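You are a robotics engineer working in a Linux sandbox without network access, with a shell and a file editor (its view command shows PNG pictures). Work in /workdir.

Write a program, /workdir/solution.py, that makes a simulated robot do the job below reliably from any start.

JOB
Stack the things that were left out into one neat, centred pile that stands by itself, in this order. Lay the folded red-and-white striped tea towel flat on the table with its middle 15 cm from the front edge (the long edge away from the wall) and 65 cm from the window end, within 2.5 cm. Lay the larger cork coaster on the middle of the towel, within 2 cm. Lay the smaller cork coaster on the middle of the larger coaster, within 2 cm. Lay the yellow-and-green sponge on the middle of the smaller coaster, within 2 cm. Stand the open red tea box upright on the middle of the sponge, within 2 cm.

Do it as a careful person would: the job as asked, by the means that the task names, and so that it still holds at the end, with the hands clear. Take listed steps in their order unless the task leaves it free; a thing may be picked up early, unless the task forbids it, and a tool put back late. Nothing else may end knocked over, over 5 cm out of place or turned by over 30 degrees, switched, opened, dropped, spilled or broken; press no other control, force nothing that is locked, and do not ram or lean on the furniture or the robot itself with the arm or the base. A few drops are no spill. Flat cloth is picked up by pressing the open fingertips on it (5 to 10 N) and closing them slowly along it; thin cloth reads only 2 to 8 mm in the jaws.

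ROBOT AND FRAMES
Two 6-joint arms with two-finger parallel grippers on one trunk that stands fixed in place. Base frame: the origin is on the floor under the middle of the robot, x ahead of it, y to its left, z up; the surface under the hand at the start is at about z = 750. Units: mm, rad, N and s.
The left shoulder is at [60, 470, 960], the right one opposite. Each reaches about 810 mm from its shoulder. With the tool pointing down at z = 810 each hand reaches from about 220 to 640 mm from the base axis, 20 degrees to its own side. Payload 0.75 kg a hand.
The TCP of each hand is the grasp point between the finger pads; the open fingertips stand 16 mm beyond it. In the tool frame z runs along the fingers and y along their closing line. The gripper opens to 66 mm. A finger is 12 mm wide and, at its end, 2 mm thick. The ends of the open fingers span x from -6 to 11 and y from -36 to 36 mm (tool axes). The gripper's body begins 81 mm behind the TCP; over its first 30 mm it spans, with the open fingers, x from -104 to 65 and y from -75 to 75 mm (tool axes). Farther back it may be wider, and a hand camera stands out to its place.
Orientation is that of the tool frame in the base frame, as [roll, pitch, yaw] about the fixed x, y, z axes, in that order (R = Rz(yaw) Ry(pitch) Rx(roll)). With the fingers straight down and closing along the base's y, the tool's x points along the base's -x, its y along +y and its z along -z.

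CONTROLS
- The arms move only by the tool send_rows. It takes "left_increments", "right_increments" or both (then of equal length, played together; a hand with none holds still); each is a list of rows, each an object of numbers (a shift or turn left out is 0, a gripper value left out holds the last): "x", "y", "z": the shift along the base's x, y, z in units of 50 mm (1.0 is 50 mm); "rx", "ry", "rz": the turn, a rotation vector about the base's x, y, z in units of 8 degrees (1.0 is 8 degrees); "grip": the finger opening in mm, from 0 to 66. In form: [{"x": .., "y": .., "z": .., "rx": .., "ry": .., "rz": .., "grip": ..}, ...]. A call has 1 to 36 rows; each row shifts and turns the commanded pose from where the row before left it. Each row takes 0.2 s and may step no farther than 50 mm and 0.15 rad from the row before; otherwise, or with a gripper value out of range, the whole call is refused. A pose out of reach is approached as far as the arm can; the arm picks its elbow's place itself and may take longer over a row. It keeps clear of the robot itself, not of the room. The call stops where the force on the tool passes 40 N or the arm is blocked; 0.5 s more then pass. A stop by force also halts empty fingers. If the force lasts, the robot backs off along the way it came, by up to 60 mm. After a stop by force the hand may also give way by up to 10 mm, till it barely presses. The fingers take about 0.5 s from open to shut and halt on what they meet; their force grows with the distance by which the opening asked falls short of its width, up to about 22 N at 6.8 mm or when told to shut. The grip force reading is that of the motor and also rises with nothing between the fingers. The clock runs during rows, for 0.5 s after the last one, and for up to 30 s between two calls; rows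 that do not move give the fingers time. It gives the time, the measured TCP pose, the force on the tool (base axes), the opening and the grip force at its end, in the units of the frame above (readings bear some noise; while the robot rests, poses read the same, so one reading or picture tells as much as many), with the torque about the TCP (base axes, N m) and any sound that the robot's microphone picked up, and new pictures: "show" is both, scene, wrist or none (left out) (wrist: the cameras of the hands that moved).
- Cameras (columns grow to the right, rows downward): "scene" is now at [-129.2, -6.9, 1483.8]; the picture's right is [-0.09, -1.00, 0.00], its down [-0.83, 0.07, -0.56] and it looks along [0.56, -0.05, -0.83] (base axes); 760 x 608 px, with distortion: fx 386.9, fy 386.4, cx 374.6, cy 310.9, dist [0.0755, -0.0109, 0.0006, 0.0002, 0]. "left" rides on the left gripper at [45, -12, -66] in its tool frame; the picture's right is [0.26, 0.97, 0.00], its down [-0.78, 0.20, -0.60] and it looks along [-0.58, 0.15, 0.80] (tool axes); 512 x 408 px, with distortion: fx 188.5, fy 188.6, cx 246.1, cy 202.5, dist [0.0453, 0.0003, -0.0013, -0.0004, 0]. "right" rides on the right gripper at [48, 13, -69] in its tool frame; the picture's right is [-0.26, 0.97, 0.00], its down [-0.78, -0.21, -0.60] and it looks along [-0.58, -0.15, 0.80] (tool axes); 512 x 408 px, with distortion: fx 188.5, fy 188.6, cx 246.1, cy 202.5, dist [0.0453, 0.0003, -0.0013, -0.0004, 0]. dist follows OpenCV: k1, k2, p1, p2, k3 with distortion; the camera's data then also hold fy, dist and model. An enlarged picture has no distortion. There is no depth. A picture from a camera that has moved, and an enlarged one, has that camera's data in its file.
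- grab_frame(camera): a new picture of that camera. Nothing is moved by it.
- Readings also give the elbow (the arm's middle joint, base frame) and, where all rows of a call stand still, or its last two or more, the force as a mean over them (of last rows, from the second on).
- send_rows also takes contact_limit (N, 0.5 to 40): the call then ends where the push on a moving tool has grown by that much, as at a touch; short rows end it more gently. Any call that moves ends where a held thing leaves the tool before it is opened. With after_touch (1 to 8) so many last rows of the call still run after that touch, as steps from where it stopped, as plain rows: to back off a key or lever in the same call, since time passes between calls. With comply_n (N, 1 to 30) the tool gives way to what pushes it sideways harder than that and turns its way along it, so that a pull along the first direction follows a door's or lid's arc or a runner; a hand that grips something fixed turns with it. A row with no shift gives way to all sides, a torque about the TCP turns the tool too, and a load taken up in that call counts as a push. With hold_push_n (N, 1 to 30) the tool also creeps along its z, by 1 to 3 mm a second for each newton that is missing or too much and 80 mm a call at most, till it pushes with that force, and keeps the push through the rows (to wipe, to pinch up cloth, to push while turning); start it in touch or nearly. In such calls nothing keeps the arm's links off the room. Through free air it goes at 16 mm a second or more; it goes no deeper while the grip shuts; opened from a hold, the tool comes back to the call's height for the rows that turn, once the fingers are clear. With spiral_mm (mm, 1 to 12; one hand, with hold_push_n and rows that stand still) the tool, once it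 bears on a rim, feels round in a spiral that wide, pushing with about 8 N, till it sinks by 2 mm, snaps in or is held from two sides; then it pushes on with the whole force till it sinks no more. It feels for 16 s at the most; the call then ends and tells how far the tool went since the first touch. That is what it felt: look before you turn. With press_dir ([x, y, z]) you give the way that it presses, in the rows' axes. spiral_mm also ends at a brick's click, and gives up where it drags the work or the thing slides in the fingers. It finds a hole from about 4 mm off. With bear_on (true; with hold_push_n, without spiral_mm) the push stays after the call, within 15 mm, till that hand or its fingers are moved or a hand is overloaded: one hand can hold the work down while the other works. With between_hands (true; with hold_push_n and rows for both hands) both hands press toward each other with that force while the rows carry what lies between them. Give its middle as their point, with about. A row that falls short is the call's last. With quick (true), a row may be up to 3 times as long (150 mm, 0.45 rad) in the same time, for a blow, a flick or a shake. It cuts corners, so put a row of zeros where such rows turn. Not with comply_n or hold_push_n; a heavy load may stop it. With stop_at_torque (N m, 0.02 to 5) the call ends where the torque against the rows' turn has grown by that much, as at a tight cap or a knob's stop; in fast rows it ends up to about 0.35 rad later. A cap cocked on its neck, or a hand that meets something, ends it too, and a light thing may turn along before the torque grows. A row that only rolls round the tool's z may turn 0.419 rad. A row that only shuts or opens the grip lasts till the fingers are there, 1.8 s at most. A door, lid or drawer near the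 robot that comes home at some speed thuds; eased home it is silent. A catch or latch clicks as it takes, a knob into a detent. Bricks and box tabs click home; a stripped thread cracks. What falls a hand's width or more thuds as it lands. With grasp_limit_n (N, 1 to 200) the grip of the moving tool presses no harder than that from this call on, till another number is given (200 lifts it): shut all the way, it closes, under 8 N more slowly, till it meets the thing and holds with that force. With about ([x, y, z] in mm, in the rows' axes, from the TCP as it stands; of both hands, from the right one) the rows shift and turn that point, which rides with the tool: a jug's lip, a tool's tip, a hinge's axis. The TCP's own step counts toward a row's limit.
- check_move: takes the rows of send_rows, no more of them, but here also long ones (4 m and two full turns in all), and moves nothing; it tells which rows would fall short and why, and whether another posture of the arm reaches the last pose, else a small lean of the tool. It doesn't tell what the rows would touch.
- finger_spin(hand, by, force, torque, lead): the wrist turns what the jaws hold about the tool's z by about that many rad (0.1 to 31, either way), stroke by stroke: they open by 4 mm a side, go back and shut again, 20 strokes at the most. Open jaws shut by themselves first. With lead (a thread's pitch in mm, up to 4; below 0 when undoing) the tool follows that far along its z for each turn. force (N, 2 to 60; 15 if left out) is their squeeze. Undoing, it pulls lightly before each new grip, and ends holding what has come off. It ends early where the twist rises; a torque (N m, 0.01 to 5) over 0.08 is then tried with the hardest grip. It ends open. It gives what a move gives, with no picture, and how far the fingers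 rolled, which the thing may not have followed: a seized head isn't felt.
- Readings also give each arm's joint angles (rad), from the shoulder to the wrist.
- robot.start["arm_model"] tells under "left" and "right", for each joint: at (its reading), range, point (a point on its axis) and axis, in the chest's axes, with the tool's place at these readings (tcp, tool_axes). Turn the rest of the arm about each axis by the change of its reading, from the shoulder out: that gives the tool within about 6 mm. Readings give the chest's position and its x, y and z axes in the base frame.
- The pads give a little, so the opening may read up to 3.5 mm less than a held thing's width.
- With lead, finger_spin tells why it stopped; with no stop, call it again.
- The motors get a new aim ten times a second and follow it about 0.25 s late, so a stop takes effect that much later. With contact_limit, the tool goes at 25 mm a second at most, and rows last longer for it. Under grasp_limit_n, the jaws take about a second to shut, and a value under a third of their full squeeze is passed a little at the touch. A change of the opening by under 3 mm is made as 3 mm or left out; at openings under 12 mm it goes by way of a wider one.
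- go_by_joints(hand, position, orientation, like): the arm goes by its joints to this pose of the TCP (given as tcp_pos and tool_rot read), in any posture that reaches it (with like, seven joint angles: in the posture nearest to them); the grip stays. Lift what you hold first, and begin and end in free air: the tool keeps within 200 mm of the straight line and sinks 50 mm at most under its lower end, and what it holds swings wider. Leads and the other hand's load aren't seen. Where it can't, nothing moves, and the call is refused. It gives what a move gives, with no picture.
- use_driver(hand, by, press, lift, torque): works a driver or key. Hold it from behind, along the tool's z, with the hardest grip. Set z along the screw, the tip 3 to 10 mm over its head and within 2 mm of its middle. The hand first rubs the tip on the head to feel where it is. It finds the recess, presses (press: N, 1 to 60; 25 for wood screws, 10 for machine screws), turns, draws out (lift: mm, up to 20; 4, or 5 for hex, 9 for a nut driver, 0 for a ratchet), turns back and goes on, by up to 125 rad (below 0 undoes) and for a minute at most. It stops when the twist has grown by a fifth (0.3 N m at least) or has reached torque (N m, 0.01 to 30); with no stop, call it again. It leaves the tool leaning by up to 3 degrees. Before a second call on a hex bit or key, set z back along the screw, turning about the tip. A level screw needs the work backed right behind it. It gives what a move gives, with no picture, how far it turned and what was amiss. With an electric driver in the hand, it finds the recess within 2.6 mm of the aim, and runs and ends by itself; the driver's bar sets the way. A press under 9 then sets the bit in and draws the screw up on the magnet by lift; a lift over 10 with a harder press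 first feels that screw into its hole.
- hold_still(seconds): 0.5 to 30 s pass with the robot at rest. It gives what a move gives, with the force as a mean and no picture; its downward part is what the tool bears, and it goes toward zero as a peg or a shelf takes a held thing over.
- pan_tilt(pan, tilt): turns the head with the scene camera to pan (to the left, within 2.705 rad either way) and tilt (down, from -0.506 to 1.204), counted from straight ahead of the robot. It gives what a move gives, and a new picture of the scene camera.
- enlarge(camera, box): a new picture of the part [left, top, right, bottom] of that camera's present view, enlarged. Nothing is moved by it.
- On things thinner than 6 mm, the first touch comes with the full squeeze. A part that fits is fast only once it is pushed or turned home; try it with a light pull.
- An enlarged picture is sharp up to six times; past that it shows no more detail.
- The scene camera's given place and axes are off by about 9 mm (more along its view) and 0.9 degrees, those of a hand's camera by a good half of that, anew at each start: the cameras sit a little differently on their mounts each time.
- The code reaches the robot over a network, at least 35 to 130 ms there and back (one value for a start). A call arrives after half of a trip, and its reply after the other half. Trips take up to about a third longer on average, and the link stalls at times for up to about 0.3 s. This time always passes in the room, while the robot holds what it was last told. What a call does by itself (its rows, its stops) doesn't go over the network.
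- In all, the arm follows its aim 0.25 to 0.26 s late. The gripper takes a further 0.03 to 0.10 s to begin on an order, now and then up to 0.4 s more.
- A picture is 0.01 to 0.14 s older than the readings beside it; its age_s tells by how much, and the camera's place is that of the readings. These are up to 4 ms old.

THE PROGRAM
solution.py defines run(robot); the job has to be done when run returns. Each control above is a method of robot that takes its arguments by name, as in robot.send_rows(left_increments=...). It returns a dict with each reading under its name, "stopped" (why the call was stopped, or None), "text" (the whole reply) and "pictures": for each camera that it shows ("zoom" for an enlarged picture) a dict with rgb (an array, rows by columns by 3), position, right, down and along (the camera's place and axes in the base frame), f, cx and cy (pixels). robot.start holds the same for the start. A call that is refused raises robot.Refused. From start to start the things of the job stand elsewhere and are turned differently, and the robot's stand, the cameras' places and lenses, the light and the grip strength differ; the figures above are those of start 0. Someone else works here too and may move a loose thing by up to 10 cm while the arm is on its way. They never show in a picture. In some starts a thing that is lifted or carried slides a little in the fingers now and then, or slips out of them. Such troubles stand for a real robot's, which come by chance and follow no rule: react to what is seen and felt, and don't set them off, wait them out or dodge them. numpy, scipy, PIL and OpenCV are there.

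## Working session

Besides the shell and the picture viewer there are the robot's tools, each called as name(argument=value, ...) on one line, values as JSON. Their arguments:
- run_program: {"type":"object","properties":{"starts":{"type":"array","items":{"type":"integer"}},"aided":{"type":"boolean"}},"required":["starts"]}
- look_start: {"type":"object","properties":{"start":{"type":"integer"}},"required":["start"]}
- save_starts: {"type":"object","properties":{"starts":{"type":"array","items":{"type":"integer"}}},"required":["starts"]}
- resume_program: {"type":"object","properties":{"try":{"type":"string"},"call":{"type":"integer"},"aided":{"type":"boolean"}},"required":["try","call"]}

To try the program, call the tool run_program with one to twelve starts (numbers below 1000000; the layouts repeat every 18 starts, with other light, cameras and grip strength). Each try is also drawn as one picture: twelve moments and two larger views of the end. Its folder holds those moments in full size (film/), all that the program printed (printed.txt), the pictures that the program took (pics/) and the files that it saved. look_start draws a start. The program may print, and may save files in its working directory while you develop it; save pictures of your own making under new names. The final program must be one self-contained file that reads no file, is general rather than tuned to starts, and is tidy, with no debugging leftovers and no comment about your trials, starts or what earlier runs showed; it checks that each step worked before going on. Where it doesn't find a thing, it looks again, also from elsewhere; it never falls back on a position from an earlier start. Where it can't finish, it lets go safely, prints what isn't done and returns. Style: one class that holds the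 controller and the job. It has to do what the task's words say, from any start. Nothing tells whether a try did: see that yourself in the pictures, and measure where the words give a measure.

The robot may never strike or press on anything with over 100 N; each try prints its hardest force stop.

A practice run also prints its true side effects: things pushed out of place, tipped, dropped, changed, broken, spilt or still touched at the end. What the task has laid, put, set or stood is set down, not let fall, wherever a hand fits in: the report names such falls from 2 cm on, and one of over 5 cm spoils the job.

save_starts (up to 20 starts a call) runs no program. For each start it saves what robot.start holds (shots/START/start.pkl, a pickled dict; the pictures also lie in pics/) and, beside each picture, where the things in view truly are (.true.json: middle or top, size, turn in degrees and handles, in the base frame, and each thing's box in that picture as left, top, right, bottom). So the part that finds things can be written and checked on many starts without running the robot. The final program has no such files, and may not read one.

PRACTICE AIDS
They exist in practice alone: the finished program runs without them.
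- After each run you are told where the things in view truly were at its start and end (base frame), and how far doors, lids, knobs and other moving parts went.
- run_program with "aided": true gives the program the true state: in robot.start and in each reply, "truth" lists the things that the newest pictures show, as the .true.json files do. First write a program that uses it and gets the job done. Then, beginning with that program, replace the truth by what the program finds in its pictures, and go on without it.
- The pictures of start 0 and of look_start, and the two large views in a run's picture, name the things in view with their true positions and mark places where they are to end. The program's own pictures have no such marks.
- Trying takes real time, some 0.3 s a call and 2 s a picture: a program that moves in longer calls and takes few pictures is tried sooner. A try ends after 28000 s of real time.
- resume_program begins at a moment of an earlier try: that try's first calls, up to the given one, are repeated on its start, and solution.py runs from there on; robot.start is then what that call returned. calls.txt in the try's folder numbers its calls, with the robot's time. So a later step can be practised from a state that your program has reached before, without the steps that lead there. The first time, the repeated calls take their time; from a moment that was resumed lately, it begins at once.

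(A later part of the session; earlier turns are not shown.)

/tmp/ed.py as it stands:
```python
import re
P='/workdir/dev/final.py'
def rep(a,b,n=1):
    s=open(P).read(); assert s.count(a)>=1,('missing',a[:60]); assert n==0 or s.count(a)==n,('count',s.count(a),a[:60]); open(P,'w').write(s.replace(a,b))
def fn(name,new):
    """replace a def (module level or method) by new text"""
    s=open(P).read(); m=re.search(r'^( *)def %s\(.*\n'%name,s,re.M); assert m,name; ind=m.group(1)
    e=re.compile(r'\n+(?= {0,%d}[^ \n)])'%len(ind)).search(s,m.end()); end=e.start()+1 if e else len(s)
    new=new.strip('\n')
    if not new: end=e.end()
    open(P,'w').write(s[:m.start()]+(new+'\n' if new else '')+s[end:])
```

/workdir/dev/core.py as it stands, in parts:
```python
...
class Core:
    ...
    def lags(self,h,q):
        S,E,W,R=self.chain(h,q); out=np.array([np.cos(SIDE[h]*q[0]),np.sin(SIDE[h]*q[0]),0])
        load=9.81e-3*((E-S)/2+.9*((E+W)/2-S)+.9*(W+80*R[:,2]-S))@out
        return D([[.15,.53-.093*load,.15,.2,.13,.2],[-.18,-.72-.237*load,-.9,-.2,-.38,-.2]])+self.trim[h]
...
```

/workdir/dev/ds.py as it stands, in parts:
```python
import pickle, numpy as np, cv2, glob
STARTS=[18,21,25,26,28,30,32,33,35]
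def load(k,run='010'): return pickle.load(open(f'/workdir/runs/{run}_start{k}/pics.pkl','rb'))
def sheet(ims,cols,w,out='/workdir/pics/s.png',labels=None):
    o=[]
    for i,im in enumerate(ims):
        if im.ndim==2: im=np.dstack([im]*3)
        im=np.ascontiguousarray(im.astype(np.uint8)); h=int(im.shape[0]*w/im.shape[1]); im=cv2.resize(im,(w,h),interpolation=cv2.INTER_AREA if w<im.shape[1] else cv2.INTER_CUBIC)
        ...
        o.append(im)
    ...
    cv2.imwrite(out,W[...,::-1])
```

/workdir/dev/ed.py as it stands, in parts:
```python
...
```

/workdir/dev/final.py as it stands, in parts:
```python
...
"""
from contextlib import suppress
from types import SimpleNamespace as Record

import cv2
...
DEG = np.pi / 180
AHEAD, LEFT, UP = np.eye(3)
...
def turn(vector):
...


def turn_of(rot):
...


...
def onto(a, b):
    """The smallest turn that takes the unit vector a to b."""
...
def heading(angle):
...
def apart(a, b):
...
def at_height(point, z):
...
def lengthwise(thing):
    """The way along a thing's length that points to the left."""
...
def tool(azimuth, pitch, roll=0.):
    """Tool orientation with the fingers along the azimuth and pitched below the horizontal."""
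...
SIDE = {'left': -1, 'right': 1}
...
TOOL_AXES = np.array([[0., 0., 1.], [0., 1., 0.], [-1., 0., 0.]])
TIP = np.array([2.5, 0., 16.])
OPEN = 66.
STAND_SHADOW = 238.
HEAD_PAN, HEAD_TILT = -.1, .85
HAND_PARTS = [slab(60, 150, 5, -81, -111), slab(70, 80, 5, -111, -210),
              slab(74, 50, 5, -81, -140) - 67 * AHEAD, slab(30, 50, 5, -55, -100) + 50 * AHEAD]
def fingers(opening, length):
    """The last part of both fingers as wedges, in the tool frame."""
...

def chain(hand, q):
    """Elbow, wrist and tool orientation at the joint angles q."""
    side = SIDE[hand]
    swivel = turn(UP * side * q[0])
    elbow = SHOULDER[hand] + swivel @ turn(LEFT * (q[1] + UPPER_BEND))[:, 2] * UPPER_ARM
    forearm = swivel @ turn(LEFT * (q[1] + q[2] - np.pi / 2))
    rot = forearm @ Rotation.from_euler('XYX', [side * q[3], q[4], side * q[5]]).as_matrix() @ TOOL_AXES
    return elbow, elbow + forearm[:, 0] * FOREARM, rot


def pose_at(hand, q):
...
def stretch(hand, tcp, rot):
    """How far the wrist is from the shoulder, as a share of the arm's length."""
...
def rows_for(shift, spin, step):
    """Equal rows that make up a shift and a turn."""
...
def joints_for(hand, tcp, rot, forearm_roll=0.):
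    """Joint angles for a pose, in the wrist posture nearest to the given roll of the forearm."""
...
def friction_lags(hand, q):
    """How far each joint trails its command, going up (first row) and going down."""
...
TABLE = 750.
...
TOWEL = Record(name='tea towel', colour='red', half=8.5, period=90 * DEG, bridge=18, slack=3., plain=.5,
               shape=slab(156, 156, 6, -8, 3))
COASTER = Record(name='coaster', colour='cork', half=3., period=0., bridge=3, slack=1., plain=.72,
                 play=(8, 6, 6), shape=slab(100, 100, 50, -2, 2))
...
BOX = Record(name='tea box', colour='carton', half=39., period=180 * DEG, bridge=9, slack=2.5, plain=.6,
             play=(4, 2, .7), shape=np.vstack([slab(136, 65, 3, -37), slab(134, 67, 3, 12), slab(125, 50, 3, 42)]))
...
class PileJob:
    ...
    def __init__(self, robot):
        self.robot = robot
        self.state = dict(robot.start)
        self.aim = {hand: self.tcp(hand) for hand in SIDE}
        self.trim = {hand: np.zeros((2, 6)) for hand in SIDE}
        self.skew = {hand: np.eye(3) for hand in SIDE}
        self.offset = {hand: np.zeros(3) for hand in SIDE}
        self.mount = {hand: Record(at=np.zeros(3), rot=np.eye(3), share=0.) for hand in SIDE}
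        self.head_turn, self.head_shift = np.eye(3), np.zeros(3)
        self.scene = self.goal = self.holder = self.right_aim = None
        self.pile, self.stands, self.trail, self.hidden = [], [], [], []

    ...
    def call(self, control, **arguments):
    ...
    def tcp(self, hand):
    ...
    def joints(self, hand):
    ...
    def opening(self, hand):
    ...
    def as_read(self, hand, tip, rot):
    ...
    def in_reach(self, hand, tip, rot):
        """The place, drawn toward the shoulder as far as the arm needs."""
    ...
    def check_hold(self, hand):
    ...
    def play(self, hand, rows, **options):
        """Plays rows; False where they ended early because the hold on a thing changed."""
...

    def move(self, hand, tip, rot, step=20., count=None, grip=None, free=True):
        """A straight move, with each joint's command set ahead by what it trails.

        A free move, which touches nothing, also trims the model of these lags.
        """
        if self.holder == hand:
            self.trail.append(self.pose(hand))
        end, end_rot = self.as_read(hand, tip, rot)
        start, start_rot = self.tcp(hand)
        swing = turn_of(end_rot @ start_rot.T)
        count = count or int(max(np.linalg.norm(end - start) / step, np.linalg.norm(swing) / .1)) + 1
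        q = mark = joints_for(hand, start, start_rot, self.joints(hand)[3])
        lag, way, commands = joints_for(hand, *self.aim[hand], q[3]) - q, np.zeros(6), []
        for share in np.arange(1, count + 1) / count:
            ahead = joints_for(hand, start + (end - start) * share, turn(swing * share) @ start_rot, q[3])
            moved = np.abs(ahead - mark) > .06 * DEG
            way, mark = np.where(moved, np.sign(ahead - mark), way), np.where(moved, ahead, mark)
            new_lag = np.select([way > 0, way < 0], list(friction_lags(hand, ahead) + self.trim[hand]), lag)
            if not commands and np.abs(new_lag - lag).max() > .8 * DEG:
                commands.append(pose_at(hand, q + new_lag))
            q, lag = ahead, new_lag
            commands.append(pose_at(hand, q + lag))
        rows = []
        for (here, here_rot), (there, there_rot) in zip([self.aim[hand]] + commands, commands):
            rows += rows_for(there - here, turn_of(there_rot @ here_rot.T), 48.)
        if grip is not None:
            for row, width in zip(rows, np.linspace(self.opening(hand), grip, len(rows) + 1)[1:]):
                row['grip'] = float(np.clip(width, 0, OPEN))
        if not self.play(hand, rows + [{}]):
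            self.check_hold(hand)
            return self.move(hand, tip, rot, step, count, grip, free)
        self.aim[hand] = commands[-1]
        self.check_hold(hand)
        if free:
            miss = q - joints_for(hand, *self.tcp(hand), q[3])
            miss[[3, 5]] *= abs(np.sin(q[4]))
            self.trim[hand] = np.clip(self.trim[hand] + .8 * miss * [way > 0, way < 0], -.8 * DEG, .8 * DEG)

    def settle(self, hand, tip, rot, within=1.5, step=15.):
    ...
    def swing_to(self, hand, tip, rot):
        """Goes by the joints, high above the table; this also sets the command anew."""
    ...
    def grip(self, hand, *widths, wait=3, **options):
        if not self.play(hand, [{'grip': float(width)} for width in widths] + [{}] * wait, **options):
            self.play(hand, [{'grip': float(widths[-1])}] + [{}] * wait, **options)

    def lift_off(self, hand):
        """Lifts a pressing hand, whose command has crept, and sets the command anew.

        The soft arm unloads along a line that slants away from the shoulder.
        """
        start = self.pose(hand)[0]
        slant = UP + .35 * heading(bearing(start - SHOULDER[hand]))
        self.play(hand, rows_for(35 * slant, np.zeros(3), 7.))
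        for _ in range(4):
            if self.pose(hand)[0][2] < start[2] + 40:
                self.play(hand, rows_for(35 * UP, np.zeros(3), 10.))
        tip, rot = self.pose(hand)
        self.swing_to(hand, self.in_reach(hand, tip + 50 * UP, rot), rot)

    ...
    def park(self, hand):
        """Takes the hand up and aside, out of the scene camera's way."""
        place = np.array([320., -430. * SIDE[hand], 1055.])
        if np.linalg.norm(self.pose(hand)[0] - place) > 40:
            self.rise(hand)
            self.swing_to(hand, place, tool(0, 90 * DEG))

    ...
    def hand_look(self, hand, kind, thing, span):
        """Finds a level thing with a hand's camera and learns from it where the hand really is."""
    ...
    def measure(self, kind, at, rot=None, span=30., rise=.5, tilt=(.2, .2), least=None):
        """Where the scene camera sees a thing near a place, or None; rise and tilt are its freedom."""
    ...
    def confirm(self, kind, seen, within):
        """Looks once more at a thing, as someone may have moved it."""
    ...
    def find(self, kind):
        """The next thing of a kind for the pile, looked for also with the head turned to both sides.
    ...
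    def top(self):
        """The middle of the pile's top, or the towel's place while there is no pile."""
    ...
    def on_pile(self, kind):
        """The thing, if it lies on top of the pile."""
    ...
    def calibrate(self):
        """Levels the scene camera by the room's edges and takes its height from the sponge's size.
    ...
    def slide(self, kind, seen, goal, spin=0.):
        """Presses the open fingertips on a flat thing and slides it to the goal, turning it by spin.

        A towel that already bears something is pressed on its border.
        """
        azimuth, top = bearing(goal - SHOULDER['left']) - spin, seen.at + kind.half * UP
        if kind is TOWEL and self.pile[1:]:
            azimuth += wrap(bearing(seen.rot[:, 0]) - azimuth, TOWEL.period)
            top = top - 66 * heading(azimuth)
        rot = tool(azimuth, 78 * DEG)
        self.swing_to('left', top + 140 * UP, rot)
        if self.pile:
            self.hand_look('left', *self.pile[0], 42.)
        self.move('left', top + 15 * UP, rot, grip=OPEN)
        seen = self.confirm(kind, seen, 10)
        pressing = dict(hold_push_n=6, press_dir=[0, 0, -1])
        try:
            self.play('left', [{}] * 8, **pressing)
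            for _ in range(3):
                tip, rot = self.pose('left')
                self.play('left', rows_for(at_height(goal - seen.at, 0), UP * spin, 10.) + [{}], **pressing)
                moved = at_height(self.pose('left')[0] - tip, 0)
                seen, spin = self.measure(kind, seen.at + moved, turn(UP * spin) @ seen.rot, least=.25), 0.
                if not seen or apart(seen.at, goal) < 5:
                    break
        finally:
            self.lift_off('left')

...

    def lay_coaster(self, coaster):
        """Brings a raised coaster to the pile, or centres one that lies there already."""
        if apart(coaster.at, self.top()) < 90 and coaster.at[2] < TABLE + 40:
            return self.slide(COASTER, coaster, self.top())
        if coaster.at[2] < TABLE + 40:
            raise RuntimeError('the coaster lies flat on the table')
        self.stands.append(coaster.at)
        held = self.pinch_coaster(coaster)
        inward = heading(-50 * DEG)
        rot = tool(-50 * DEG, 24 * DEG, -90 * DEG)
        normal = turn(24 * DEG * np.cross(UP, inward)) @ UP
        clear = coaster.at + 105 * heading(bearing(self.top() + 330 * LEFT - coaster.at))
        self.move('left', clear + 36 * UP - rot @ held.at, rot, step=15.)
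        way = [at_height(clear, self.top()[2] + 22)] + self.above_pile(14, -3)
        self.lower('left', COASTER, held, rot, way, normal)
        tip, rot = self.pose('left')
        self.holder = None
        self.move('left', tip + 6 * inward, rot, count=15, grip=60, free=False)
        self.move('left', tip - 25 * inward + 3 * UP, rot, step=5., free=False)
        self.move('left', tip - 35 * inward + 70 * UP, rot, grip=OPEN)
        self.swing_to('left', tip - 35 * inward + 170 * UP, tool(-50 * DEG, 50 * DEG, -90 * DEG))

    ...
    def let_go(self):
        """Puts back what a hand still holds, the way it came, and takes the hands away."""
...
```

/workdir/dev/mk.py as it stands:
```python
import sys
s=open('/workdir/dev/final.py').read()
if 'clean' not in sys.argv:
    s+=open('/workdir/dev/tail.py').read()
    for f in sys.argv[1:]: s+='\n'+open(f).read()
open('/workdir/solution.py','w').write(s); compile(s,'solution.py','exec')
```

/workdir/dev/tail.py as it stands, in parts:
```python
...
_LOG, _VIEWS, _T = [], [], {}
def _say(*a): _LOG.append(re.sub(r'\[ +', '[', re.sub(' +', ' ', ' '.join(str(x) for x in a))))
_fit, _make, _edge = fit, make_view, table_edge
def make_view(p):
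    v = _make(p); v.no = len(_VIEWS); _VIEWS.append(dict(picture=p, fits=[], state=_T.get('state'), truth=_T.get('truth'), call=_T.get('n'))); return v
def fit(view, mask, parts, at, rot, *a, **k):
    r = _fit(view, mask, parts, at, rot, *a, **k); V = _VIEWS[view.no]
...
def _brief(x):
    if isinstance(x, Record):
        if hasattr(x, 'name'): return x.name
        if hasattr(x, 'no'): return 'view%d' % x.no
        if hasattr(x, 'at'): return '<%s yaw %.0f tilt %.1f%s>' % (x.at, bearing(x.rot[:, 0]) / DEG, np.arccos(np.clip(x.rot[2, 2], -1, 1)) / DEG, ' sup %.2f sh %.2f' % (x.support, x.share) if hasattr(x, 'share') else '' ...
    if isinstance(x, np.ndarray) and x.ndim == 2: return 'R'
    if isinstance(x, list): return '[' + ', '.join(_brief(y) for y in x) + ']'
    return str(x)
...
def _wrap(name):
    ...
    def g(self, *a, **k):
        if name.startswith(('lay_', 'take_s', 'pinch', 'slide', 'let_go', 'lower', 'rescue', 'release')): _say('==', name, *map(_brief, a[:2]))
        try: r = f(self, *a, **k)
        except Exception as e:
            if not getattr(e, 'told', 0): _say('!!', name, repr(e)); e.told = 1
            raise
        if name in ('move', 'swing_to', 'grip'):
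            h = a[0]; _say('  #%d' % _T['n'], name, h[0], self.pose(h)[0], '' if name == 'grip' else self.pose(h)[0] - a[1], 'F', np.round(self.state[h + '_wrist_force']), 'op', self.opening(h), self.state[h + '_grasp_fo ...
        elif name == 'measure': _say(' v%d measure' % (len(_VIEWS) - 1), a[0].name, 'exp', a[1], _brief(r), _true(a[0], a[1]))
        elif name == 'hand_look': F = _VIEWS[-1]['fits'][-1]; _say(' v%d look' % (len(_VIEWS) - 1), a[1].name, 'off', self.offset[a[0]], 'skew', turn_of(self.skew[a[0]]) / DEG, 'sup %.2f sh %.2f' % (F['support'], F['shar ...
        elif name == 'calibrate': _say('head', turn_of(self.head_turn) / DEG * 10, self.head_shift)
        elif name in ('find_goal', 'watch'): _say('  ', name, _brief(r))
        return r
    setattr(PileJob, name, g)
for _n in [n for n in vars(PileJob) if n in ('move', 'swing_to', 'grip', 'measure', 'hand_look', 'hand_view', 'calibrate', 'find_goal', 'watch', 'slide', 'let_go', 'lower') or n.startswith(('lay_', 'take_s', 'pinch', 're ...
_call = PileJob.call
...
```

```bash
cd /workdir; sed -n '/^head/,$p' runs/023_start11/log.txt | cut -c1-170 | grep -v let_go | head -40; python3 dev/show.py 4 380 023_start11 10-17
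```

```text
head [-16.5 0.4 -0.6] [0. 0. 3.4]
 v5 measure coaster exp [424.9 63. 755.2] <[415. 61.3 768.4] yaw -1 tilt 0.1 sup 0.99 sh 0.99> TRUE [426.0, 54.0, 770.0] yaw -74.0 tilt 0
 v6 measure coaster exp [400. 238.5 764.8] <[411.1 241.7 752. ] yaw -1 tilt 0.1 sup 1.00 sh 1.00> TRUE [422.0, 235.0, 753.0] yaw -88.0 tilt 0
 #9 swing_to l [382. 242.9 882. ] [0.8 1.2 -0. ] F [-11. 9. -0.] op 65.8 0.1 [35 14 104 0 62 35]
 #10 grip l [382.1 241.9 881.5] F [-10. 8. 1.] op 65.8 0.0 [35 14 104 0 62 35]
 #11 move l [360. 242.7 795.6] [-1.1 1. -1.4] F [5. -2. 6.] op 65.8 0.0 [37 21 113 0 46 37]
 #12 move l [360.3 241.9 795.7] [-0.9 0.1 -1.3] F [-5. 6. 3.] op 65.8 0.0 [37 21 113 0 47 37]
 #13 move l [362.3 240.8 799. ] [1.1 -0.9 2. ] F [-0. -1. -8.] op 65.8 0.1 [37 21 112 0 47 37]
 #14 move l [361.8 241.7 797.7] [0.7 -0. 0.7] F [4. -2. 7.] op 65.8 0.0 [37 21 113 0 47 37]
 v7 look coaster off [12.1 -8.8 -1.7] skew [-2.3 0.9 0. ] sup 1.00 sh 0.81 mount 0.67 [-3.2 0.4 3.2]
 #16 move l [357.9 241.3 760.4] [-1.3 -0.4 -1.7] F [-11. 9. 6.] op 65.8 0.0 [38 28 110 -3 43 40]
 #17 move l [360.6 238.6 762.6] [1.5 -3.1 0.6] F [-4. 2. -9.] op 65.8 0.0 [39 28 109 -3 43 41]
 #18 move l [362.4 240. 764.2] [3.2 -1.7 2.2] F [11. -9. -8.] op 65.8 0.0 [38 28 109 -3 43 41]
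 #19 move l [359.3 242.5 761.1] [0.1 0.8 -0.9] F [5. -2. 4.] op 65.8 0.0 [38 28 109 -4 43 41]
 #20 move l [358.1 241.9 751.1] [-1. 0.2 2.1] F [2. 0. 11.] op 66.0 0.3 [38 30 110 -4 42 41]
 #21 move l [365.6 239.9 750.9] [-6.5 -1.8 1.9] F [-20. 9. 10.] op 66.0 0.1 [38 31 107 -3 44 41]
 v8 measure coaster exp [411.1 241.7 752. ] None TRUE [422.0, 235.0, 753.0] yaw -88.0 tilt 0
 #23 grip l [368.4 240.5 751. ] F [-16. 9. 11.] op 55.7 1.9 [37 31 107 -3 44 40]
 v9 measure coaster exp [411.1 241.7 752. ] None TRUE [425.0, 233.0, 753.0] yaw -88.0 tilt 0
 #25 move l [371.1 241.8 762.3] [-1.1 0.1 -1.8] F [6. -6. -9.] op 55.2 0.1 [37 29 107 -3 45 40]
 v10 measure coaster exp [411.1 241.7 752. ] <[415.5 240.6 752. ] yaw 0 tilt 0.0 sup 1.00 sh 0.21> TRUE [426.0, 233.0, 753.0] yaw -88.0 tilt 0
 #27 grip l [371.4 242.2 763.4] F [10. -9. -6.] op 66.0 0.1 [37 29 107 -4 45 40]
 #28 move l [370.4 242.9 808.3] [-1.1 0.9 -0.1] F [-4. 2. -9.] op 66.0 0.1 [37 23 106 -3 52 39]
 #29 move l [368.3 243.4 947.1] [-2.1 0.5 -2.9] F [-4. 0. -10.] op 66.0 0.1 [37 11 95 -2 76 38]
 #30 swing_to l [320.9 429.8 1055.5] [0.9 -0.2 0.5] F [12. -4. 5.] op 66.0 0.0 [12 -16 105 -3 90 12]
 v11 measure coaster exp [411.1 241.7 752. ] <[415.6 240.6 752. ] yaw -1 tilt 0.1 sup 1.00 sh 1.00> TRUE [426.0, 233.0, 753.0] yaw -88.0 tilt 0
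 #32 swing_to l [415.7 271.2 881.5] [0.1 0.7 -0.5] F [2. -0. 6.] op 66.0 0.1 [25 14 105 10 58 -70]
 #33 grip l [414.9 270.4 880.4] F [1. 1. 6.] op 66.0 0.1 [25 14 105 10 58 -70]
 #34 move l [414.6 290.4 796.1] [-1. -0.1 -0.9] F [3. -2. 6.] op 66.0 0.1 [22 22 112 13 43 -77]
 v12 look coaster off [4.8 -5.5 -3.2] skew [-0.6 -1. 0. ] sup 0.97 sh 0.88 mount 0.67 [-3.2 0.4 3.2]
 #36 move l [412.8 291.7 761.3] [-2.8 -0.8 -0.6] F [-13. 6. 5.] op 66.0 0.1 [23 28 111 14 40 -78]
 #37 move l [416.9 291.7 762. ] [1.3 -0.9 0.1] F [-14. 5. 2.] op 66.0 0.2 [23 28 110 14 40 -78]
 #38 move l [416.4 292.9 761.9] [0.7 0.3 -0. ] F [11. -6. -9.] op 66.0 0.1 [22 28 110 14 40 -78]
 #39 move l [414.2 293.6 753.7] [-1.4 1.1 4.8] F [2. 0. 14.] op 65.3 0.0 [22 29 110 15 39 -79]
 #40 move l [418.9 287.2 753.6] [3.3 7.6 4.7] F [-11. 13. 12.] op 65.8 0.1 [23 30 109 14 39 -76]
 v13 measure coaster exp [415.6 240.6 752. ] <[415.5 240.6 752. ] yaw -2 tilt 0.1 sup 0.99 sh 0.82> TRUE [426.0, 233.0, 753.0] yaw -88.0 tilt 0
 #42 grip l [420.3 284.4 753.2] F [-4. 8. 9.] op 55.4 0.0 [23 30 109 14 39 -77]
 v14 measure coaster exp [415.6 240.6 752. ] <[419.7 237.5 752. ] yaw 2 tilt 0.1 sup 0.99 sh 0.81> TRUE [431.0, 230.0, 753.0] yaw -90.0 tilt 0
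 #44 move l [415.1 280.8 764.9] [-0.5 1.2 1. ] F [13. -5. -9.] op 55.4 0.1 [24 28 109 14 40 -76]
 v15 measure coaster exp [415.6 240.6 752. ] <[419.8 237.3 752. ] yaw 3 tilt 0.1 sup 0.99 sh 0.83> TRUE [431.0, 230.0, 753.0] yaw -90.0 tilt 0
```

View /workdir/pics/s.png

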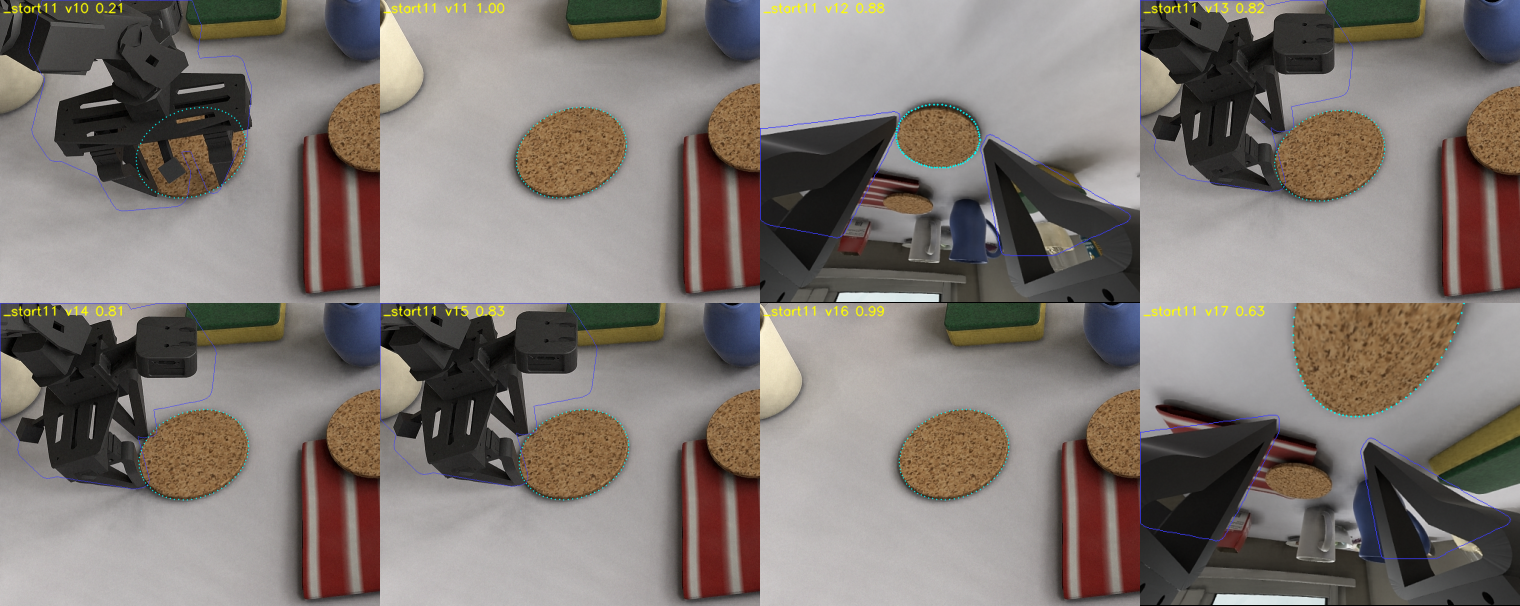

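```bash
cd /workdir
cat > dev/t12.py <<'E'
import sys; sys.path.insert(0,'/workdir/dev')
from final import *
import itertools
def dense(p):
    h=p[np.random.RandomState(0).randint(len(p),size=(150,2))]; return np.vstack([p,h.mean(1)])
PTS=np.vstack([dense(p) for p in fingers(0,90)+HAND_PARTS[:1]+HAND_PARTS[2:]])-TIP
def pose(hand,az,out,back):
    u=heading(az)*-SIDE[hand]
    return u, turn(UP*(az-90*DEG))@turn(-LEFT*back)@turn(AHEAD*SIDE[hand]*out)@tool(0,90*DEG)
def clear(tip,rot,obs):
    P=tip+PTS@rot.T
    return min(np.maximum(np.linalg.norm(P[:,:2]-o[:2],axis=1)-r,P[:,2]-o[2]).min() for o,r in obs)
if __name__=='__main__':
  print(pose('left',90*DEG,25*DEG,15*DEG)[1][:,2])
  for x0 in (200,300):
    obs=[(np.array([x0+300,-100,845]),40),(np.array([x0+300,-42,832]),18),(np.array([x0+350,70,850]),40)]
    pile=np.array([x0+150,50,790.])
    print('x0',x0)
    for x in range(330,129,-25):
        row=''
        for y in range(260,-140,-30):
            c=np.array([x0+x,y,753.])
            if min(apart(c,o)-r for o,r in obs)<50: row+='      .     '; continue
            best=(-99,)
            for az in range(30,151,15):
                per=[]
                for hand in SIDE:
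                    b=(-99,)
                    for out,back in itertools.product((22,32,42),(0,12,24,36)):
                        u,rot=pose(hand,az*DEG,out*DEG,back*DEG)
                        if max(stretch(hand,p+50*u-rot@TIP,rot) for p in (c,pile))>.98: continue
                        if (c+PTS@rot.T)[np.linalg.norm(PTS,axis=1)>60,2].min()<775: continue
                        b=max(b,(min(15,min(clear(p+58*u,rot,obs) for p in(c,pile)))-out*.05-back*.05,out,back))
                    per.append(b)
                best=max(best,(min(p[0] for p in per)-abs(az-90)*.02,az,per))
            row+=' %3d@%3d %s%s '%(best[0],best[1],*[p[2]//12 for p in best[2]]) if best[0]>-90 else '      X     '
        print(x,row)
E
time python3 dev/t12.py
```

```text
[ 0.23456972 -0.42261826 -0.8754261 ]
x0 200
330       X           X           X           X           .           .           .           .           .           .           .           .           .           .     
305       X           X           X           X           .           .           .           .           .           .           .           .           .           .     
280       X           X           X           X       12@ 45 00       .           .           .           .           .           .           .           .           .     
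255       X           X           X       12@ 60 00   13@ 75 01   13@ 75 01   12@ 75 02   10@ 60 22    7@ 75 22       .           .           .           .           .     
230       X           X           X       12@ 60 00   13@ 60 00   13@ 90 01   12@ 90 02   12@ 75 12   12@ 75 22   12@ 75 22   12@ 90 22       .           .           .     
205       X           X       12@ 90 01   13@ 75 00   13@ 75 00   13@ 90 01   13@ 90 01   12@ 90 02   12@ 90 02   12@ 90 12   12@ 90 12   13@ 90 11   13@ 90 00   13@105 00 
180       X           X       13@ 75 00   13@ 75 00   13@ 90 00   13@ 90 00   13@ 75 00   13@105 01   13@ 75 11   13@ 75 11   13@ 90 01   13@ 75 00   13@ 90 00   13@105 00 
155       X       12@ 75 01   13@ 75 00   13@ 90 00   13@ 90 00   13@ 90 00   13@ 90 00   13@ 75 00   13@ 75 00   13@ 75 00   13@ 75 00   13@ 90 00   13@ 90 00   13@ 90 00 
130       X       13@ 75 00   13@ 75 00   13@ 90 00   13@ 90 00   13@ 90 00   13@ 90 00   13@ 90 00   13@ 90 00   13@ 90 00   13@ 90 00   13@ 90 00   13@ 90 00   13@ 90 00 
x0 300
330       X           X           X           X           .           .           .           .           .           .           .           .           .           .     
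305       X           X           X           X           .           .           .           .           .           .           .           .           .           .     
280       X           X           X           X           X           .           .           .           .           .           .           .           .           .     
255       X           X           X           X           X           X       12@ 75 02   10@ 60 22    7@ 75 22       .           .           .           .           .     
230       X           X           X           X           X       12@ 60 11   12@ 90 02   12@ 75 12   12@ 75 22   12@ 75 22   12@ 90 22       .           .           .     
205       X           X           X           X       12@ 60 00   12@ 60 00   13@ 90 01   12@ 90 02   12@ 90 02   12@ 90 12   12@ 90 12   13@ 90 11   13@105 01   12@120 01 
180       X           X           X           X       13@ 75 00   13@ 90 01   13@ 75 00   13@105 01   13@ 75 11   13@ 75 11   13@ 90 01   13@ 90 01   13@ 90 00   13@105 00 
155       X           X           X       12@ 60 00   13@ 75 00   13@ 75 00   13@ 90 00   13@ 75 00   13@ 75 00   13@ 75 00   13@ 75 00   13@ 90 00   13@ 90 00   13@ 90 00 
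130       X           X           X       13@ 75 00   13@ 75 00   13@ 90 00   13@ 90 00   13@ 90 00   13@ 90 00   13@ 90 00   13@ 90 00   13@ 90 00   13@ 90 00   13@105 00 
real	0m6.056s
user	0m5.876s
sys	0m0.066s
```

```bash
cd /workdir; cat > /tmp/e.py <<'E'
import sys; sys.path.insert(0,'/workdir/dev')
from ed import *
rep("from contextlib import suppress\n","from contextlib import suppress\nfrom itertools import product\n")
rep("        self.aim = {hand: self.tcp(hand) for hand in SIDE}\n","        self.aim = {hand: self.tcp(hand) for hand in SIDE}\n        self.wish = dict(self.aim)\n")
fn('play','''    def play(self, rows, **options):
        """Plays each hand's rows; False where they ended early because the hold on a thing changed."""
        count = max(map(len, rows.values()))
        for i in range(0, count, 36):
            part = {hand + '_increments': (own + [{}] * count)[i:min(i + 36, count)] for hand, own in rows.items()}
            stopped = self.call('send_rows', **part, **options)['stopped']
            if stopped:
                self.aim.update({hand: self.tcp(hand) for hand in rows})
                if 'left the tool' not in stopped:
                    raise RuntimeError('an arm was stopped (%s)' % stopped)
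                return False
        return True

    def plan(self, hand, start, end, count):
        """Rows for a straight move between two poses, with each joint's command set ahead by what it trails."""
        shift, swing = end[0] - start[0], turn_of(end[1] @ start[1].T)
        q = mark = joints_for(hand, *start, self.joints(hand)[3])
        lag, way, commands = joints_for(hand, *self.aim[hand], q[3]) - q, np.zeros(6), [self.aim[hand]]
        for share in np.arange(1, count + 1) / count:
            ahead = joints_for(hand, start[0] + shift * share, turn(swing * share) @ start[1], q[3])
            moved = np.abs(ahead - mark) > .06 * DEG
            way, mark = np.where(moved, np.sign(ahead - mark), way), np.where(moved, ahead, mark)
            lag = np.select([way > 0, way < 0], list(friction_lags(hand, ahead) + self.trim[hand]), lag)
            if len(commands) == 1:
                commands.append(pose_at(hand, q + lag))
            q = ahead
            commands.append(pose_at(hand, q + lag))
        rows = []
        for (here, here_rot), (there, there_rot) in zip(commands, commands[1:]):
            rows += rows_for(there - here, turn_of(there_rot @ here_rot.T), 48.)
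        return Record(rows=rows + [{}], wish=end, aim=commands[-1], joints=q, way=way)
''')
fn('move','''    def move(self, hand, tip, rot, step=20., count=None, grip=None, free=True):
        """A straight move. A free one, which touches nothing, also trims the model of the joints' lags."""
        if self.holder == hand:
            self.trail.append(self.pose(hand))
        start, end = self.tcp(hand), self.as_read(hand, tip, rot)
        needed = max(np.linalg.norm(end[0] - start[0]) / step, np.linalg.norm(turn_of(end[1] @ start[1].T)) / .1)
        plan = self.plan(hand, start, end, count or int(needed) + 1)
        if grip is not None:
            for row, width in zip(plan.rows, np.linspace(self.opening(hand), grip, len(plan.rows))[1:]):
                row['grip'] = float(np.clip(width, 0, OPEN))
        if not self.play({hand: plan.rows}):
            self.check_hold(hand)
            return self.move(hand, tip, rot, step, count, grip, free)
        self.wish[hand], self.aim[hand] = plan.wish, plan.aim
        self.check_hold(hand)
        if free:
            miss = plan.joints - joints_for(hand, *self.tcp(hand), plan.joints[3])
            miss[[3, 5]] *= abs(np.sin(plan.joints[4]))
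            self.trim[hand] = np.clip(self.trim[hand] + .8 * miss * [plan.way > 0, plan.way < 0], -.8 * DEG, .8 * DEG)

    def move_both(self, shifts, step):
        """Shifts where the two hands are told to be, in step, so that a push between them stays."""
        count = int(max(map(np.linalg.norm, shifts.values())) / step) + 1
        plans = {hand: self.plan(hand, self.wish[hand], (self.wish[hand][0] + shift, self.wish[hand][1]), count)
                 for hand, shift in shifts.items()}
        if not self.play({hand: plan.rows for hand, plan in plans.items()}):
            raise RuntimeError('the hands have lost their hold')
        for hand, plan in plans.items():
            self.wish[hand], self.aim[hand] = plan.wish, plan.aim
''')
rep('''        if not self.play(hand, [{'grip': float(width)} for width in widths] + [{}] * wait, **options):
            self.play(hand, [{'grip': float(widths[-1])}] + [{}] * wait, **options)''',
'''        rows = [{'grip': float(width)} for width in widths] + [{}] * wait
        if not self.play({hand: rows}, **options):
            self.play({hand: rows[-wait - 1:]}, **options)''')
rep("self.play(hand, rows_for(35 * slant, np.zeros(3), 7.))","self.play({hand: rows_for(35 * slant, np.zeros(3), 7.)})")
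rep("self.play(hand, rows_for(35 * UP, np.zeros(3), 10.))","self.play({hand: rows_for(35 * UP, np.zeros(3), 10.)})")
rep("self.play('left', [{}] * 8, **pressing)","self.play({'left': [{}] * 8}, **pressing)")
rep("self.play('left', rows_for(at_height(goal - seen.at, 0), UP * spin, 10.) + [{}], **pressing)","self.play({'left': rows_for(at_height(goal - seen.at, 0), UP * spin, 10.) + [{}]}, **pressing)")
rep('''def chain(hand, q):''','''def room_for(tip, rot, posts):
    """How near the shut hand comes to upright posts, each given by the middle of its top."""
    corners = np.vstack(fingers(0, 90) + HAND_PARTS)[::2]
    points = tip + (np.vstack([corners, corners * .7 + TIP * .3]) - TIP) @ rot.T
    return min(np.maximum(np.linalg.norm((points - post)[:, :2], axis=1) - POST, points[:, 2] - post[2]).min()
               for post in posts)


def chain(hand, q):''')
rep("STAND_SHADOW = 238.\n","STAND_SHADOW = 238.\nPOST = 42.\n")
rep('''    def lay_coaster(self, coaster):''','''    def best_clasp(self, coaster):
        """For each hand, its way outward from the coaster and its lean: within reach and clear of tall things."""
        box = self.find(BOX)
        posts = self.stands + [box.at + k * lengthwise(box) + BOX.half * UP for k in (-40, 0, 40)]
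        options = []
        for angle in range(-45, 31, 15):
            clasp = {}
            for hand, side in SIDE.items():
                outward, leans = heading((angle - 90 * side) * DEG), []
                tips = [place + 55 * outward for place in (coaster.at, self.top())]
                for out, back in product((22, 32), (0, 12, 24)):
                    rot = Rotation.from_euler('xyz', [side * out, -back, angle], True).as_matrix() @ tool(0, 90 * DEG)
                    reach = min(600 * (.98 - stretch(hand, tip - rot @ TIP, rot)) for tip in tips)
                    room = min(reach, 15, *(room_for(tip, rot, posts) for tip in tips))
                    leans.append(Record(outward=outward, rot=rot, worth=room - (out + back + abs(angle) / 2) / 20))
                clasp[hand] = max(leans, key=lambda lean: lean.worth)
            options.append((min(lean.worth for lean in clasp.values()), clasp))
        worth, clasp = max(options, key=lambda option: option[0])
        return clasp if worth > -3 else None

    def clasp_coaster(self, coaster, clasp):
        """Lifts a coaster that no hand can pinch between the shut fingers of both, and lays it on the pile."""
        for hand, lean in clasp.items():
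            lookout = self.pile[0][1].at + 70 * lean.outward - 50 * AHEAD + 130 * UP
            self.swing_to(hand, lookout + 50 * UP, lean.rot)
            self.move(hand, lookout, lean.rot, grip=OPEN)
            self.hand_look(hand, *self.pile[0], 42.)
            self.grip(hand, 0, grasp_limit_n=200)
        rims = {hand: coaster.at + 62 * onto(UP, coaster.rot[:, 2]) @ lean.outward for hand, lean in clasp.items()}
        for hand, lean in clasp.items():
            self.move(hand, self.in_reach(hand, rims[hand] + 15 * lean.outward + 110 * UP, lean.rot), lean.rot)
        for hand, lean in clasp.items():
            self.settle(hand, rims[hand] + 14 * UP, lean.rot, 2.5, step=12.)
        self.confirm(COASTER, coaster, 6)
        for hand, lean in clasp.items():
            self.move(hand, rims[hand] - 6 * UP, lean.rot, step=4., free=False)
        self.move_both({hand: UP * (self.tcp(hand)[0] - self.wish[hand][0]) for hand in SIDE}, 4.)
        self.move_both({hand: -18 * lean.outward for hand, lean in clasp.items()}, 3.)
        at = coaster.at
        for leg, gap in enumerate((18, 18, 8)):
            to = at_height(self.top() if leg else at, max(self.top()[2] + gap, 0 if leg else at[2] + gap))
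            level = {hand: 0 if leg else UP * (coaster.at - rims[hand]) * .8 for hand in SIDE}
            self.move_both({hand: to - at + level[hand] for hand in SIDE}, 6.)
            seen = self.measure(COASTER, to, None, 20., 6., (5, 5), least=.2)
            at = seen.at if seen else to
        self.move_both({hand: 20 * lean.outward for hand, lean in clasp.items()}, 4.)

    def lay_coaster(self, coaster):''')
E
python3 /tmp/e.py; sed -i "s/'lower', 'rescue'/'lower', 'clasp', 'rescue'/; s/'pinch', 'rescue', 'release'))\]/'pinch', 'clasp_c', 'move_both', 'rescue', 'release'))]/" dev/tail.py
python3 - <<'E'
p='/workdir/dev/tail.py'; s=open(p).read()
s=s.replace("        elif name == 'measure':","""        elif name == 'move_both':
            for h in SIDE: _say('  #%d' % _T['n'], 'both', h[0], self.pose(h)[0], self.tcp(h)[0] - self.wish[h][0], 'F', np.round(self.state[h + '_wrist_force']))
        elif name == 'measure':""")
s=s.replace("    if isinstance(x, list):","    if isinstance(x, dict): return ' '.join('%s out %s z %s w %.0f' % (h[0], l.outward[:2], l.rot[:, 2] * 100, l.worth) for h, l in x.items())\n    if isinstance(x, list):")
open(p,'w').write(s)
E
cat > dev/x5.py <<'E'
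def resume(job, layers=1):
    job.let_go(); job.grip('left', OPEN); job.calibrate()
    towel = job.find(TOWEL); job.goal = at_height(towel.at, TABLE); job.pile = [(TOWEL, towel)]
    x0 = towel.at[0] - 150
    job.stands = [np.array([x0 + 300, towel.at[1] - 148, 848.]), np.array([x0 + 350, towel.at[1] + 22, 853.])]
def EXPERIMENT(job):
    resume(job)
    c = job.measure(COASTER, job.top() + [70, 0, 3], None, 60., 8., (10, 10), least=.5)
    job.clasp_coaster(c, job.best_clasp(c))
    job.let_go()
    print(_brief(job.on_pile(COASTER)), job.top())
E
python3 dev/mk.py dev/x5.py
```

```text
(no output)
```

resume_program(try="runs/021_start7", call=43, aided=true)

```text
start 7: the program ran to its end; ended at 72 s after 11 calls; force stops 0; side effects: mat was dropped, not set down; coaster was let fall 9 cm into its place; picture: runs/024_start7/film.png
truly, at the start (base frame, mm): folded tea towel middle [370.0, 250.0, 758.0], turned -90.0 degrees; table top [630.0, 150.0, 750.0], turned -90.0 degrees; coaster middle [550.0, -100.0, 848.0], turned -90.0 degrees; coaster middle [600.0, 70.0, 853.0], turned -90.0 degrees; sponge middle [593.0, 177.0, 766.0]; tea box middle [421.0, -113.0, 789.0], turned -90.0 degrees; mug middle [560.0, -82.0, 797.0], turned 90.0 degrees; milk jug middle [618.0, 70.0, 800.0], turned 0.0 degrees; blue ice cream ball middle [613.0, -220.0, 779.0], turned -10.0 degrees; green ice cream ball middle [631.0, -188.0, 779.0], turned -50.0 degrees; mug middle [570.0, 445.0, 797.0], turned 110.0 degrees; blue ice cream ball middle [630.0, -208.0, 767.0], turned 110.0 degrees; small bowl middle [650.0, -220.0, 773.0], turned -90.0 degrees; green ice cream ball middle [650.0, -220.0, 767.0], turned -90.0 degrees; green ice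 cream ball middle [668.0, -188.0, 779.0], turned -90.0 degrees; green ice cream ball middle [649.0, -245.0, 767.0], turned -50.0 degrees
truly, at the end (base frame, mm): folded tea towel middle [400.0, 47.0, 758.0], turned -90.0 degrees; table top [630.0, 150.0, 750.0], turned -90.0 degrees; coaster middle [474.0, 50.0, 770.0], turned -78.0 degrees; coaster middle [600.0, 70.0, 853.0], turned -90.0 degrees; sponge middle [593.0, 177.0, 766.0]; tea box middle [421.0, -113.0, 789.0], turned -90.0 degrees; mug middle [570.0, 445.0, 797.0], turned 110.0 degrees; paper straw middle [572.0, 631.0, 858.0], turned -84.0 degrees; paper straw middle [585.0, 635.0, 858.0], turned -50.0 degrees; tall glass middle [590.0, 550.0, 825.0], turned -90.0 degrees; paper straw middle [545.0, 680.0, 858.0], turned 145.0 degrees; paper straw middle [597.0, 649.0, 858.0], turned -26.0 degrees; paper straw middle [600.0, 657.0, 858.0], turned -14.0 degrees; cocoa biscuit middle [605.0, -459.0, 761.0], turned -90.0 degrees; paper straw middle [598.0, 671.0, 858.0], turned 15.0 degrees; pint glass middle [569.0, 661.0, 825.0], turned -90.0 degrees
truly, parts that move: window handle turns from 0 (shut) to 90 (open) degrees: 0 at the start, 0 to 0 on the way, 0 at the end
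tion.py", line 1123, in EXPERIMENT
    job.clasp_coaster(c, job.best_clasp(c))
    ~~~~~~~~~~~~~~~~~^^^^^^^^^^^^^^^^^^^^^^
  File "solution.py", line 1083, in g
    try: r = f(self, *a, **k)
             ~^^^^^^^^^^^^^^^
  File "solution.py", line 857, in clasp_coaster
    for hand, lean in clasp.items():
                      ^^^^^^^^^^^
AttributeError: 'NoneType' object has no attribute 'items'
```

```bash
cd /workdir; tail -22 runs/024_start7/log.txt | grep measure | cut -c1-170; cat > dev/t13.py <<'E'
import sys; sys.path.insert(0,'/workdir/dev')
from final import *
def best(c,top,posts,verbose=0):
    options=[]
    for angle in range(-45, 31, 15):
        clasp = {}
        for hand, side in SIDE.items():
            outward, leans = heading((angle - 90 * side) * DEG), []
            tips = [place + 55 * outward for place in (c, top)]
            for out, back in product((22, 32), (0, 12, 24)):
                rot = Rotation.from_euler('xyz', [side * out, -back, angle], True).as_matrix() @ tool(0, 90 * DEG)
                reach = min(600 * (.98 - stretch(hand, tip - rot @ TIP, rot)) for tip in tips)
                room = min(reach, 15, *(room_for(tip, rot, posts) for tip in tips))
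                leans.append((round(room - (out + back + abs(angle) / 2) / 20,1),out,back,round(reach),[round(room_for(tip, rot, posts)) for tip in tips],np.round(rot[:,2],2).tolist(),np.round(outward,1).tolist()))
            clasp[hand] = max(leans)
        if verbose: print(angle,clasp)
if __name__=='__main__':
    posts=[np.array([550,-100,848.]),np.array([600,70,853.])]+[np.array([421,-113+k,828.]) for k in(-40,0,40)]
    best(np.array([474,50,770.]),np.array([400,50,767.]),posts,1)
E
python3 dev/t13.py
```

```text
 v6 measure tea towel exp [394.9 54.2 758.5] <[394.7 50.2 758.2] yaw -1 tilt 0.1 sup 0.67 sh 0.67> TRUE [400.0, 47.0, 758.0] yaw -90.0 tilt 0
 v7 measure coaster exp [464.7 50.2 769.7] <[472.8 55.4 764.7] yaw 1 tilt 0.5 sup 0.97 sh 0.97> TRUE [474.0, 50.0, 770.0] yaw -78.0 tilt 0
 v9 measure tea box exp [417.1 -107.3 788.9] <[416.5 -108.2 789. ] yaw 90 tilt 0.1 sup 0.88 sh 0.88> TRUE [421.0, -113.0, 789.0] yaw -90.0 tilt 0
-45 {'left': (np.float64(-5.0), 22, 24, 66, [-2, 35], [0.0, -0.53, -0.85], [0.7, 0.7, 0.0]), 'right': (np.float64(1.8), 22, 24, 46, [5, 21], [0.53, -0.0, -0.85], [-0.7, -0.7, 0.0])}
-30 {'left': (np.float64(11.1), 22, 24, 103, [14, 58], [0.14, -0.51, -0.85], [0.5, 0.9, 0.0]), 'right': (np.float64(-13.4), 22, 24, 71, [-10, 20], [0.51, 0.14, -0.85], [-0.5, -0.9, 0.0])}
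-15 {'left': (12.9, 22, 12, 96, [18, 63], [0.09, -0.41, -0.91], [0.3, 1.0, 0.0]), 'right': (np.float64(-16.0), 22, 0, 49, [-14, -9], [0.1, 0.36, -0.93], [-0.3, -1.0, 0.0])}
0 {'left': (13.9, 22, 0, 89, [15, 65], [0.0, -0.37, -0.93], [0.0, 1.0, 0.0]), 'right': (np.float64(-18.4), 22, 12, 56, [-17, -14], [0.19, 0.37, -0.91], [0.0, -1.0, 0.0])}
15 {'left': (13.5, 22, 0, 115, [43, 96], [0.1, -0.36, -0.93], [-0.3, 1.0, 0.0]), 'right': (np.float64(-19.0), 22, 0, -3, [-16, -17], [-0.1, 0.36, -0.93], [0.3, -1.0, 0.0])}
30 {'left': (13.2, 22, 0, 132, [70, 99], [0.19, -0.32, -0.93], [-0.5, 0.9, 0.0]), 'right': (np.float64(-24.1), 22, 12, 4, [-12, -22], [-0.02, 0.42, -0.91], [0.5, -0.9, 0.0])}
```

```bash
cd /workdir; cat > /tmp/e.py <<'E'
import sys; sys.path.insert(0,'/workdir/dev')
from ed import *
fn('best_clasp','''    def best_clasp(self, coaster):
        """For each hand, its way outward from the coaster and how it leans, or None.

        The hands must be within reach and clear of each other and of the tall things.
        """
        box = self.find(BOX)
        posts = self.stands + [box.at + k * lengthwise(box) + BOX.half * UP for k in (-40, 0, 40)]

        def leans(hand, angle):
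            outward = heading((angle - 90 * SIDE[hand]) * DEG)
            tips = [place + 55 * outward for place in (coaster.at, self.top())]
            for out, back in product((12, 22, 32), (0, 12, 24)):
                rot = Rotation.from_euler('xyz', [SIDE[hand] * out, -back, angle], True).as_matrix() @ DOWN
                reach = min(600 * (.98 - stretch(hand, tip - rot @ TIP, rot)) for tip in tips)
                room = min(reach, 12, *(room_for(tip, rot, posts) for tip in tips))
                yield Record(outward=outward, rot=rot, out=out, room=room,
                             strain=abs(out - 24) + back + abs(angle) / 2)

        pairs = [(left, right) for angle in range(-45, 31, 15)
                 for left, right in product(leans('left', angle), leans('right', angle)) if left.out + right.out > 40]
        left, right = max(pairs, key=lambda pair: min(lean.room for lean in pair) - sum(lean.strain for lean in pair) / 30)
        return dict(left=left, right=right) if min(left.room, right.room) > -3 else None
''')
rep("            self.swing_to(hand, place, tool(0, 90 * DEG))","            self.swing_to(hand, place, DOWN)")
rep("TIP = np.array([2.5, 0., 16.])\n","DOWN = tool(0, 90 * DEG)\nTIP = np.array([2.5, 0., 16.])\n")
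E
python3 /tmp/e.py; sed -i 's/l.worth/l.room/' dev/tail.py; python3 dev/mk.py dev/x5.py
```

```text
(no output)
```

resume_program(try="runs/021_start11", call=46, aided=true)

```text
start 11: the program ran to its end; ended at 121 s after 42 calls; force stops 0; side effects: none; picture: runs/025_start11/film.png
truly, at the start (base frame, mm): folded tea towel middle [283.0, 327.0, 758.0], turned 88.0 degrees; table top [580.0, 150.0, 750.0], turned -90.0 degrees; coaster middle [500.0, -100.0, 848.0], turned -90.0 degrees; coaster middle [550.0, 70.0, 853.0], turned -90.0 degrees; sponge middle [599.0, 202.0, 766.0]; tea box middle [312.0, -275.0, 789.0], turned -90.0 degrees; mug middle [510.0, -82.0, 797.0], turned 90.0 degrees; blue ice cream ball middle [563.0, -220.0, 779.0], turned -10.0 degrees; green ice cream ball middle [581.0, -188.0, 779.0], turned -50.0 degrees; milk jug middle [568.0, 70.0, 800.0], turned 0.0 degrees; blue ice cream ball middle [580.0, -208.0, 767.0], turned 110.0 degrees; green ice cream ball middle [578.0, -233.0, 767.0], turned 150.0 degrees; green ice cream ball middle [600.0, -195.0, 767.0], turned 70.0 degrees; green ice cream ball middle [618.0, -188.0, 779.0], turned -90.0 degrees; small bowl middle [600.0, -220.0, 773.0], turned -90.0 degrees; green ice cream ball middle [600.0, -220.0, 767.0], turned -90.0 degrees
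truly, at the end (base frame, mm): folded tea towel middle [353.0, 44.0, 758.0], turned 90.0 degrees; table top [580.0, 150.0, 750.0], turned -90.0 degrees; coaster middle [352.0, 49.0, 770.0], turned -79.0 degrees; coaster middle [550.0, 70.0, 853.0], turned -90.0 degrees; sponge middle [599.0, 202.0, 766.0]; tea box middle [312.0, -275.0, 789.0], turned -90.0 degrees; mug middle [520.0, 445.0, 797.0], turned 110.0 degrees; tall glass middle [540.0, 550.0, 825.0], turned -90.0 degrees; paper straw middle [495.0, 680.0, 858.0], turned 145.0 degrees; paper straw middle [502.0, 686.0, 858.0], turned 134.0 degrees; pint glass middle [519.0, 661.0, 825.0], turned -90.0 degrees; cocoa biscuit middle [555.0, -459.0, 761.0], turned -90.0 degrees; cocoa biscuit middle [555.0, -511.0, 761.0], turned -86.0 degrees; side plate middle [575.0, -485.0, 760.0], turned -90.0 degrees; cocoa biscuit middle [595.0, -459.0, 761.0], turned -94.0 degrees; cocoa biscuit middle [595.0, -511.0, 761.0], turned -86.0 degrees
<[340.7  57.2 769.6] yaw 0 tilt 0.1 sup 0.98 sh 0.98> [340.9  56.7 766.6]
```

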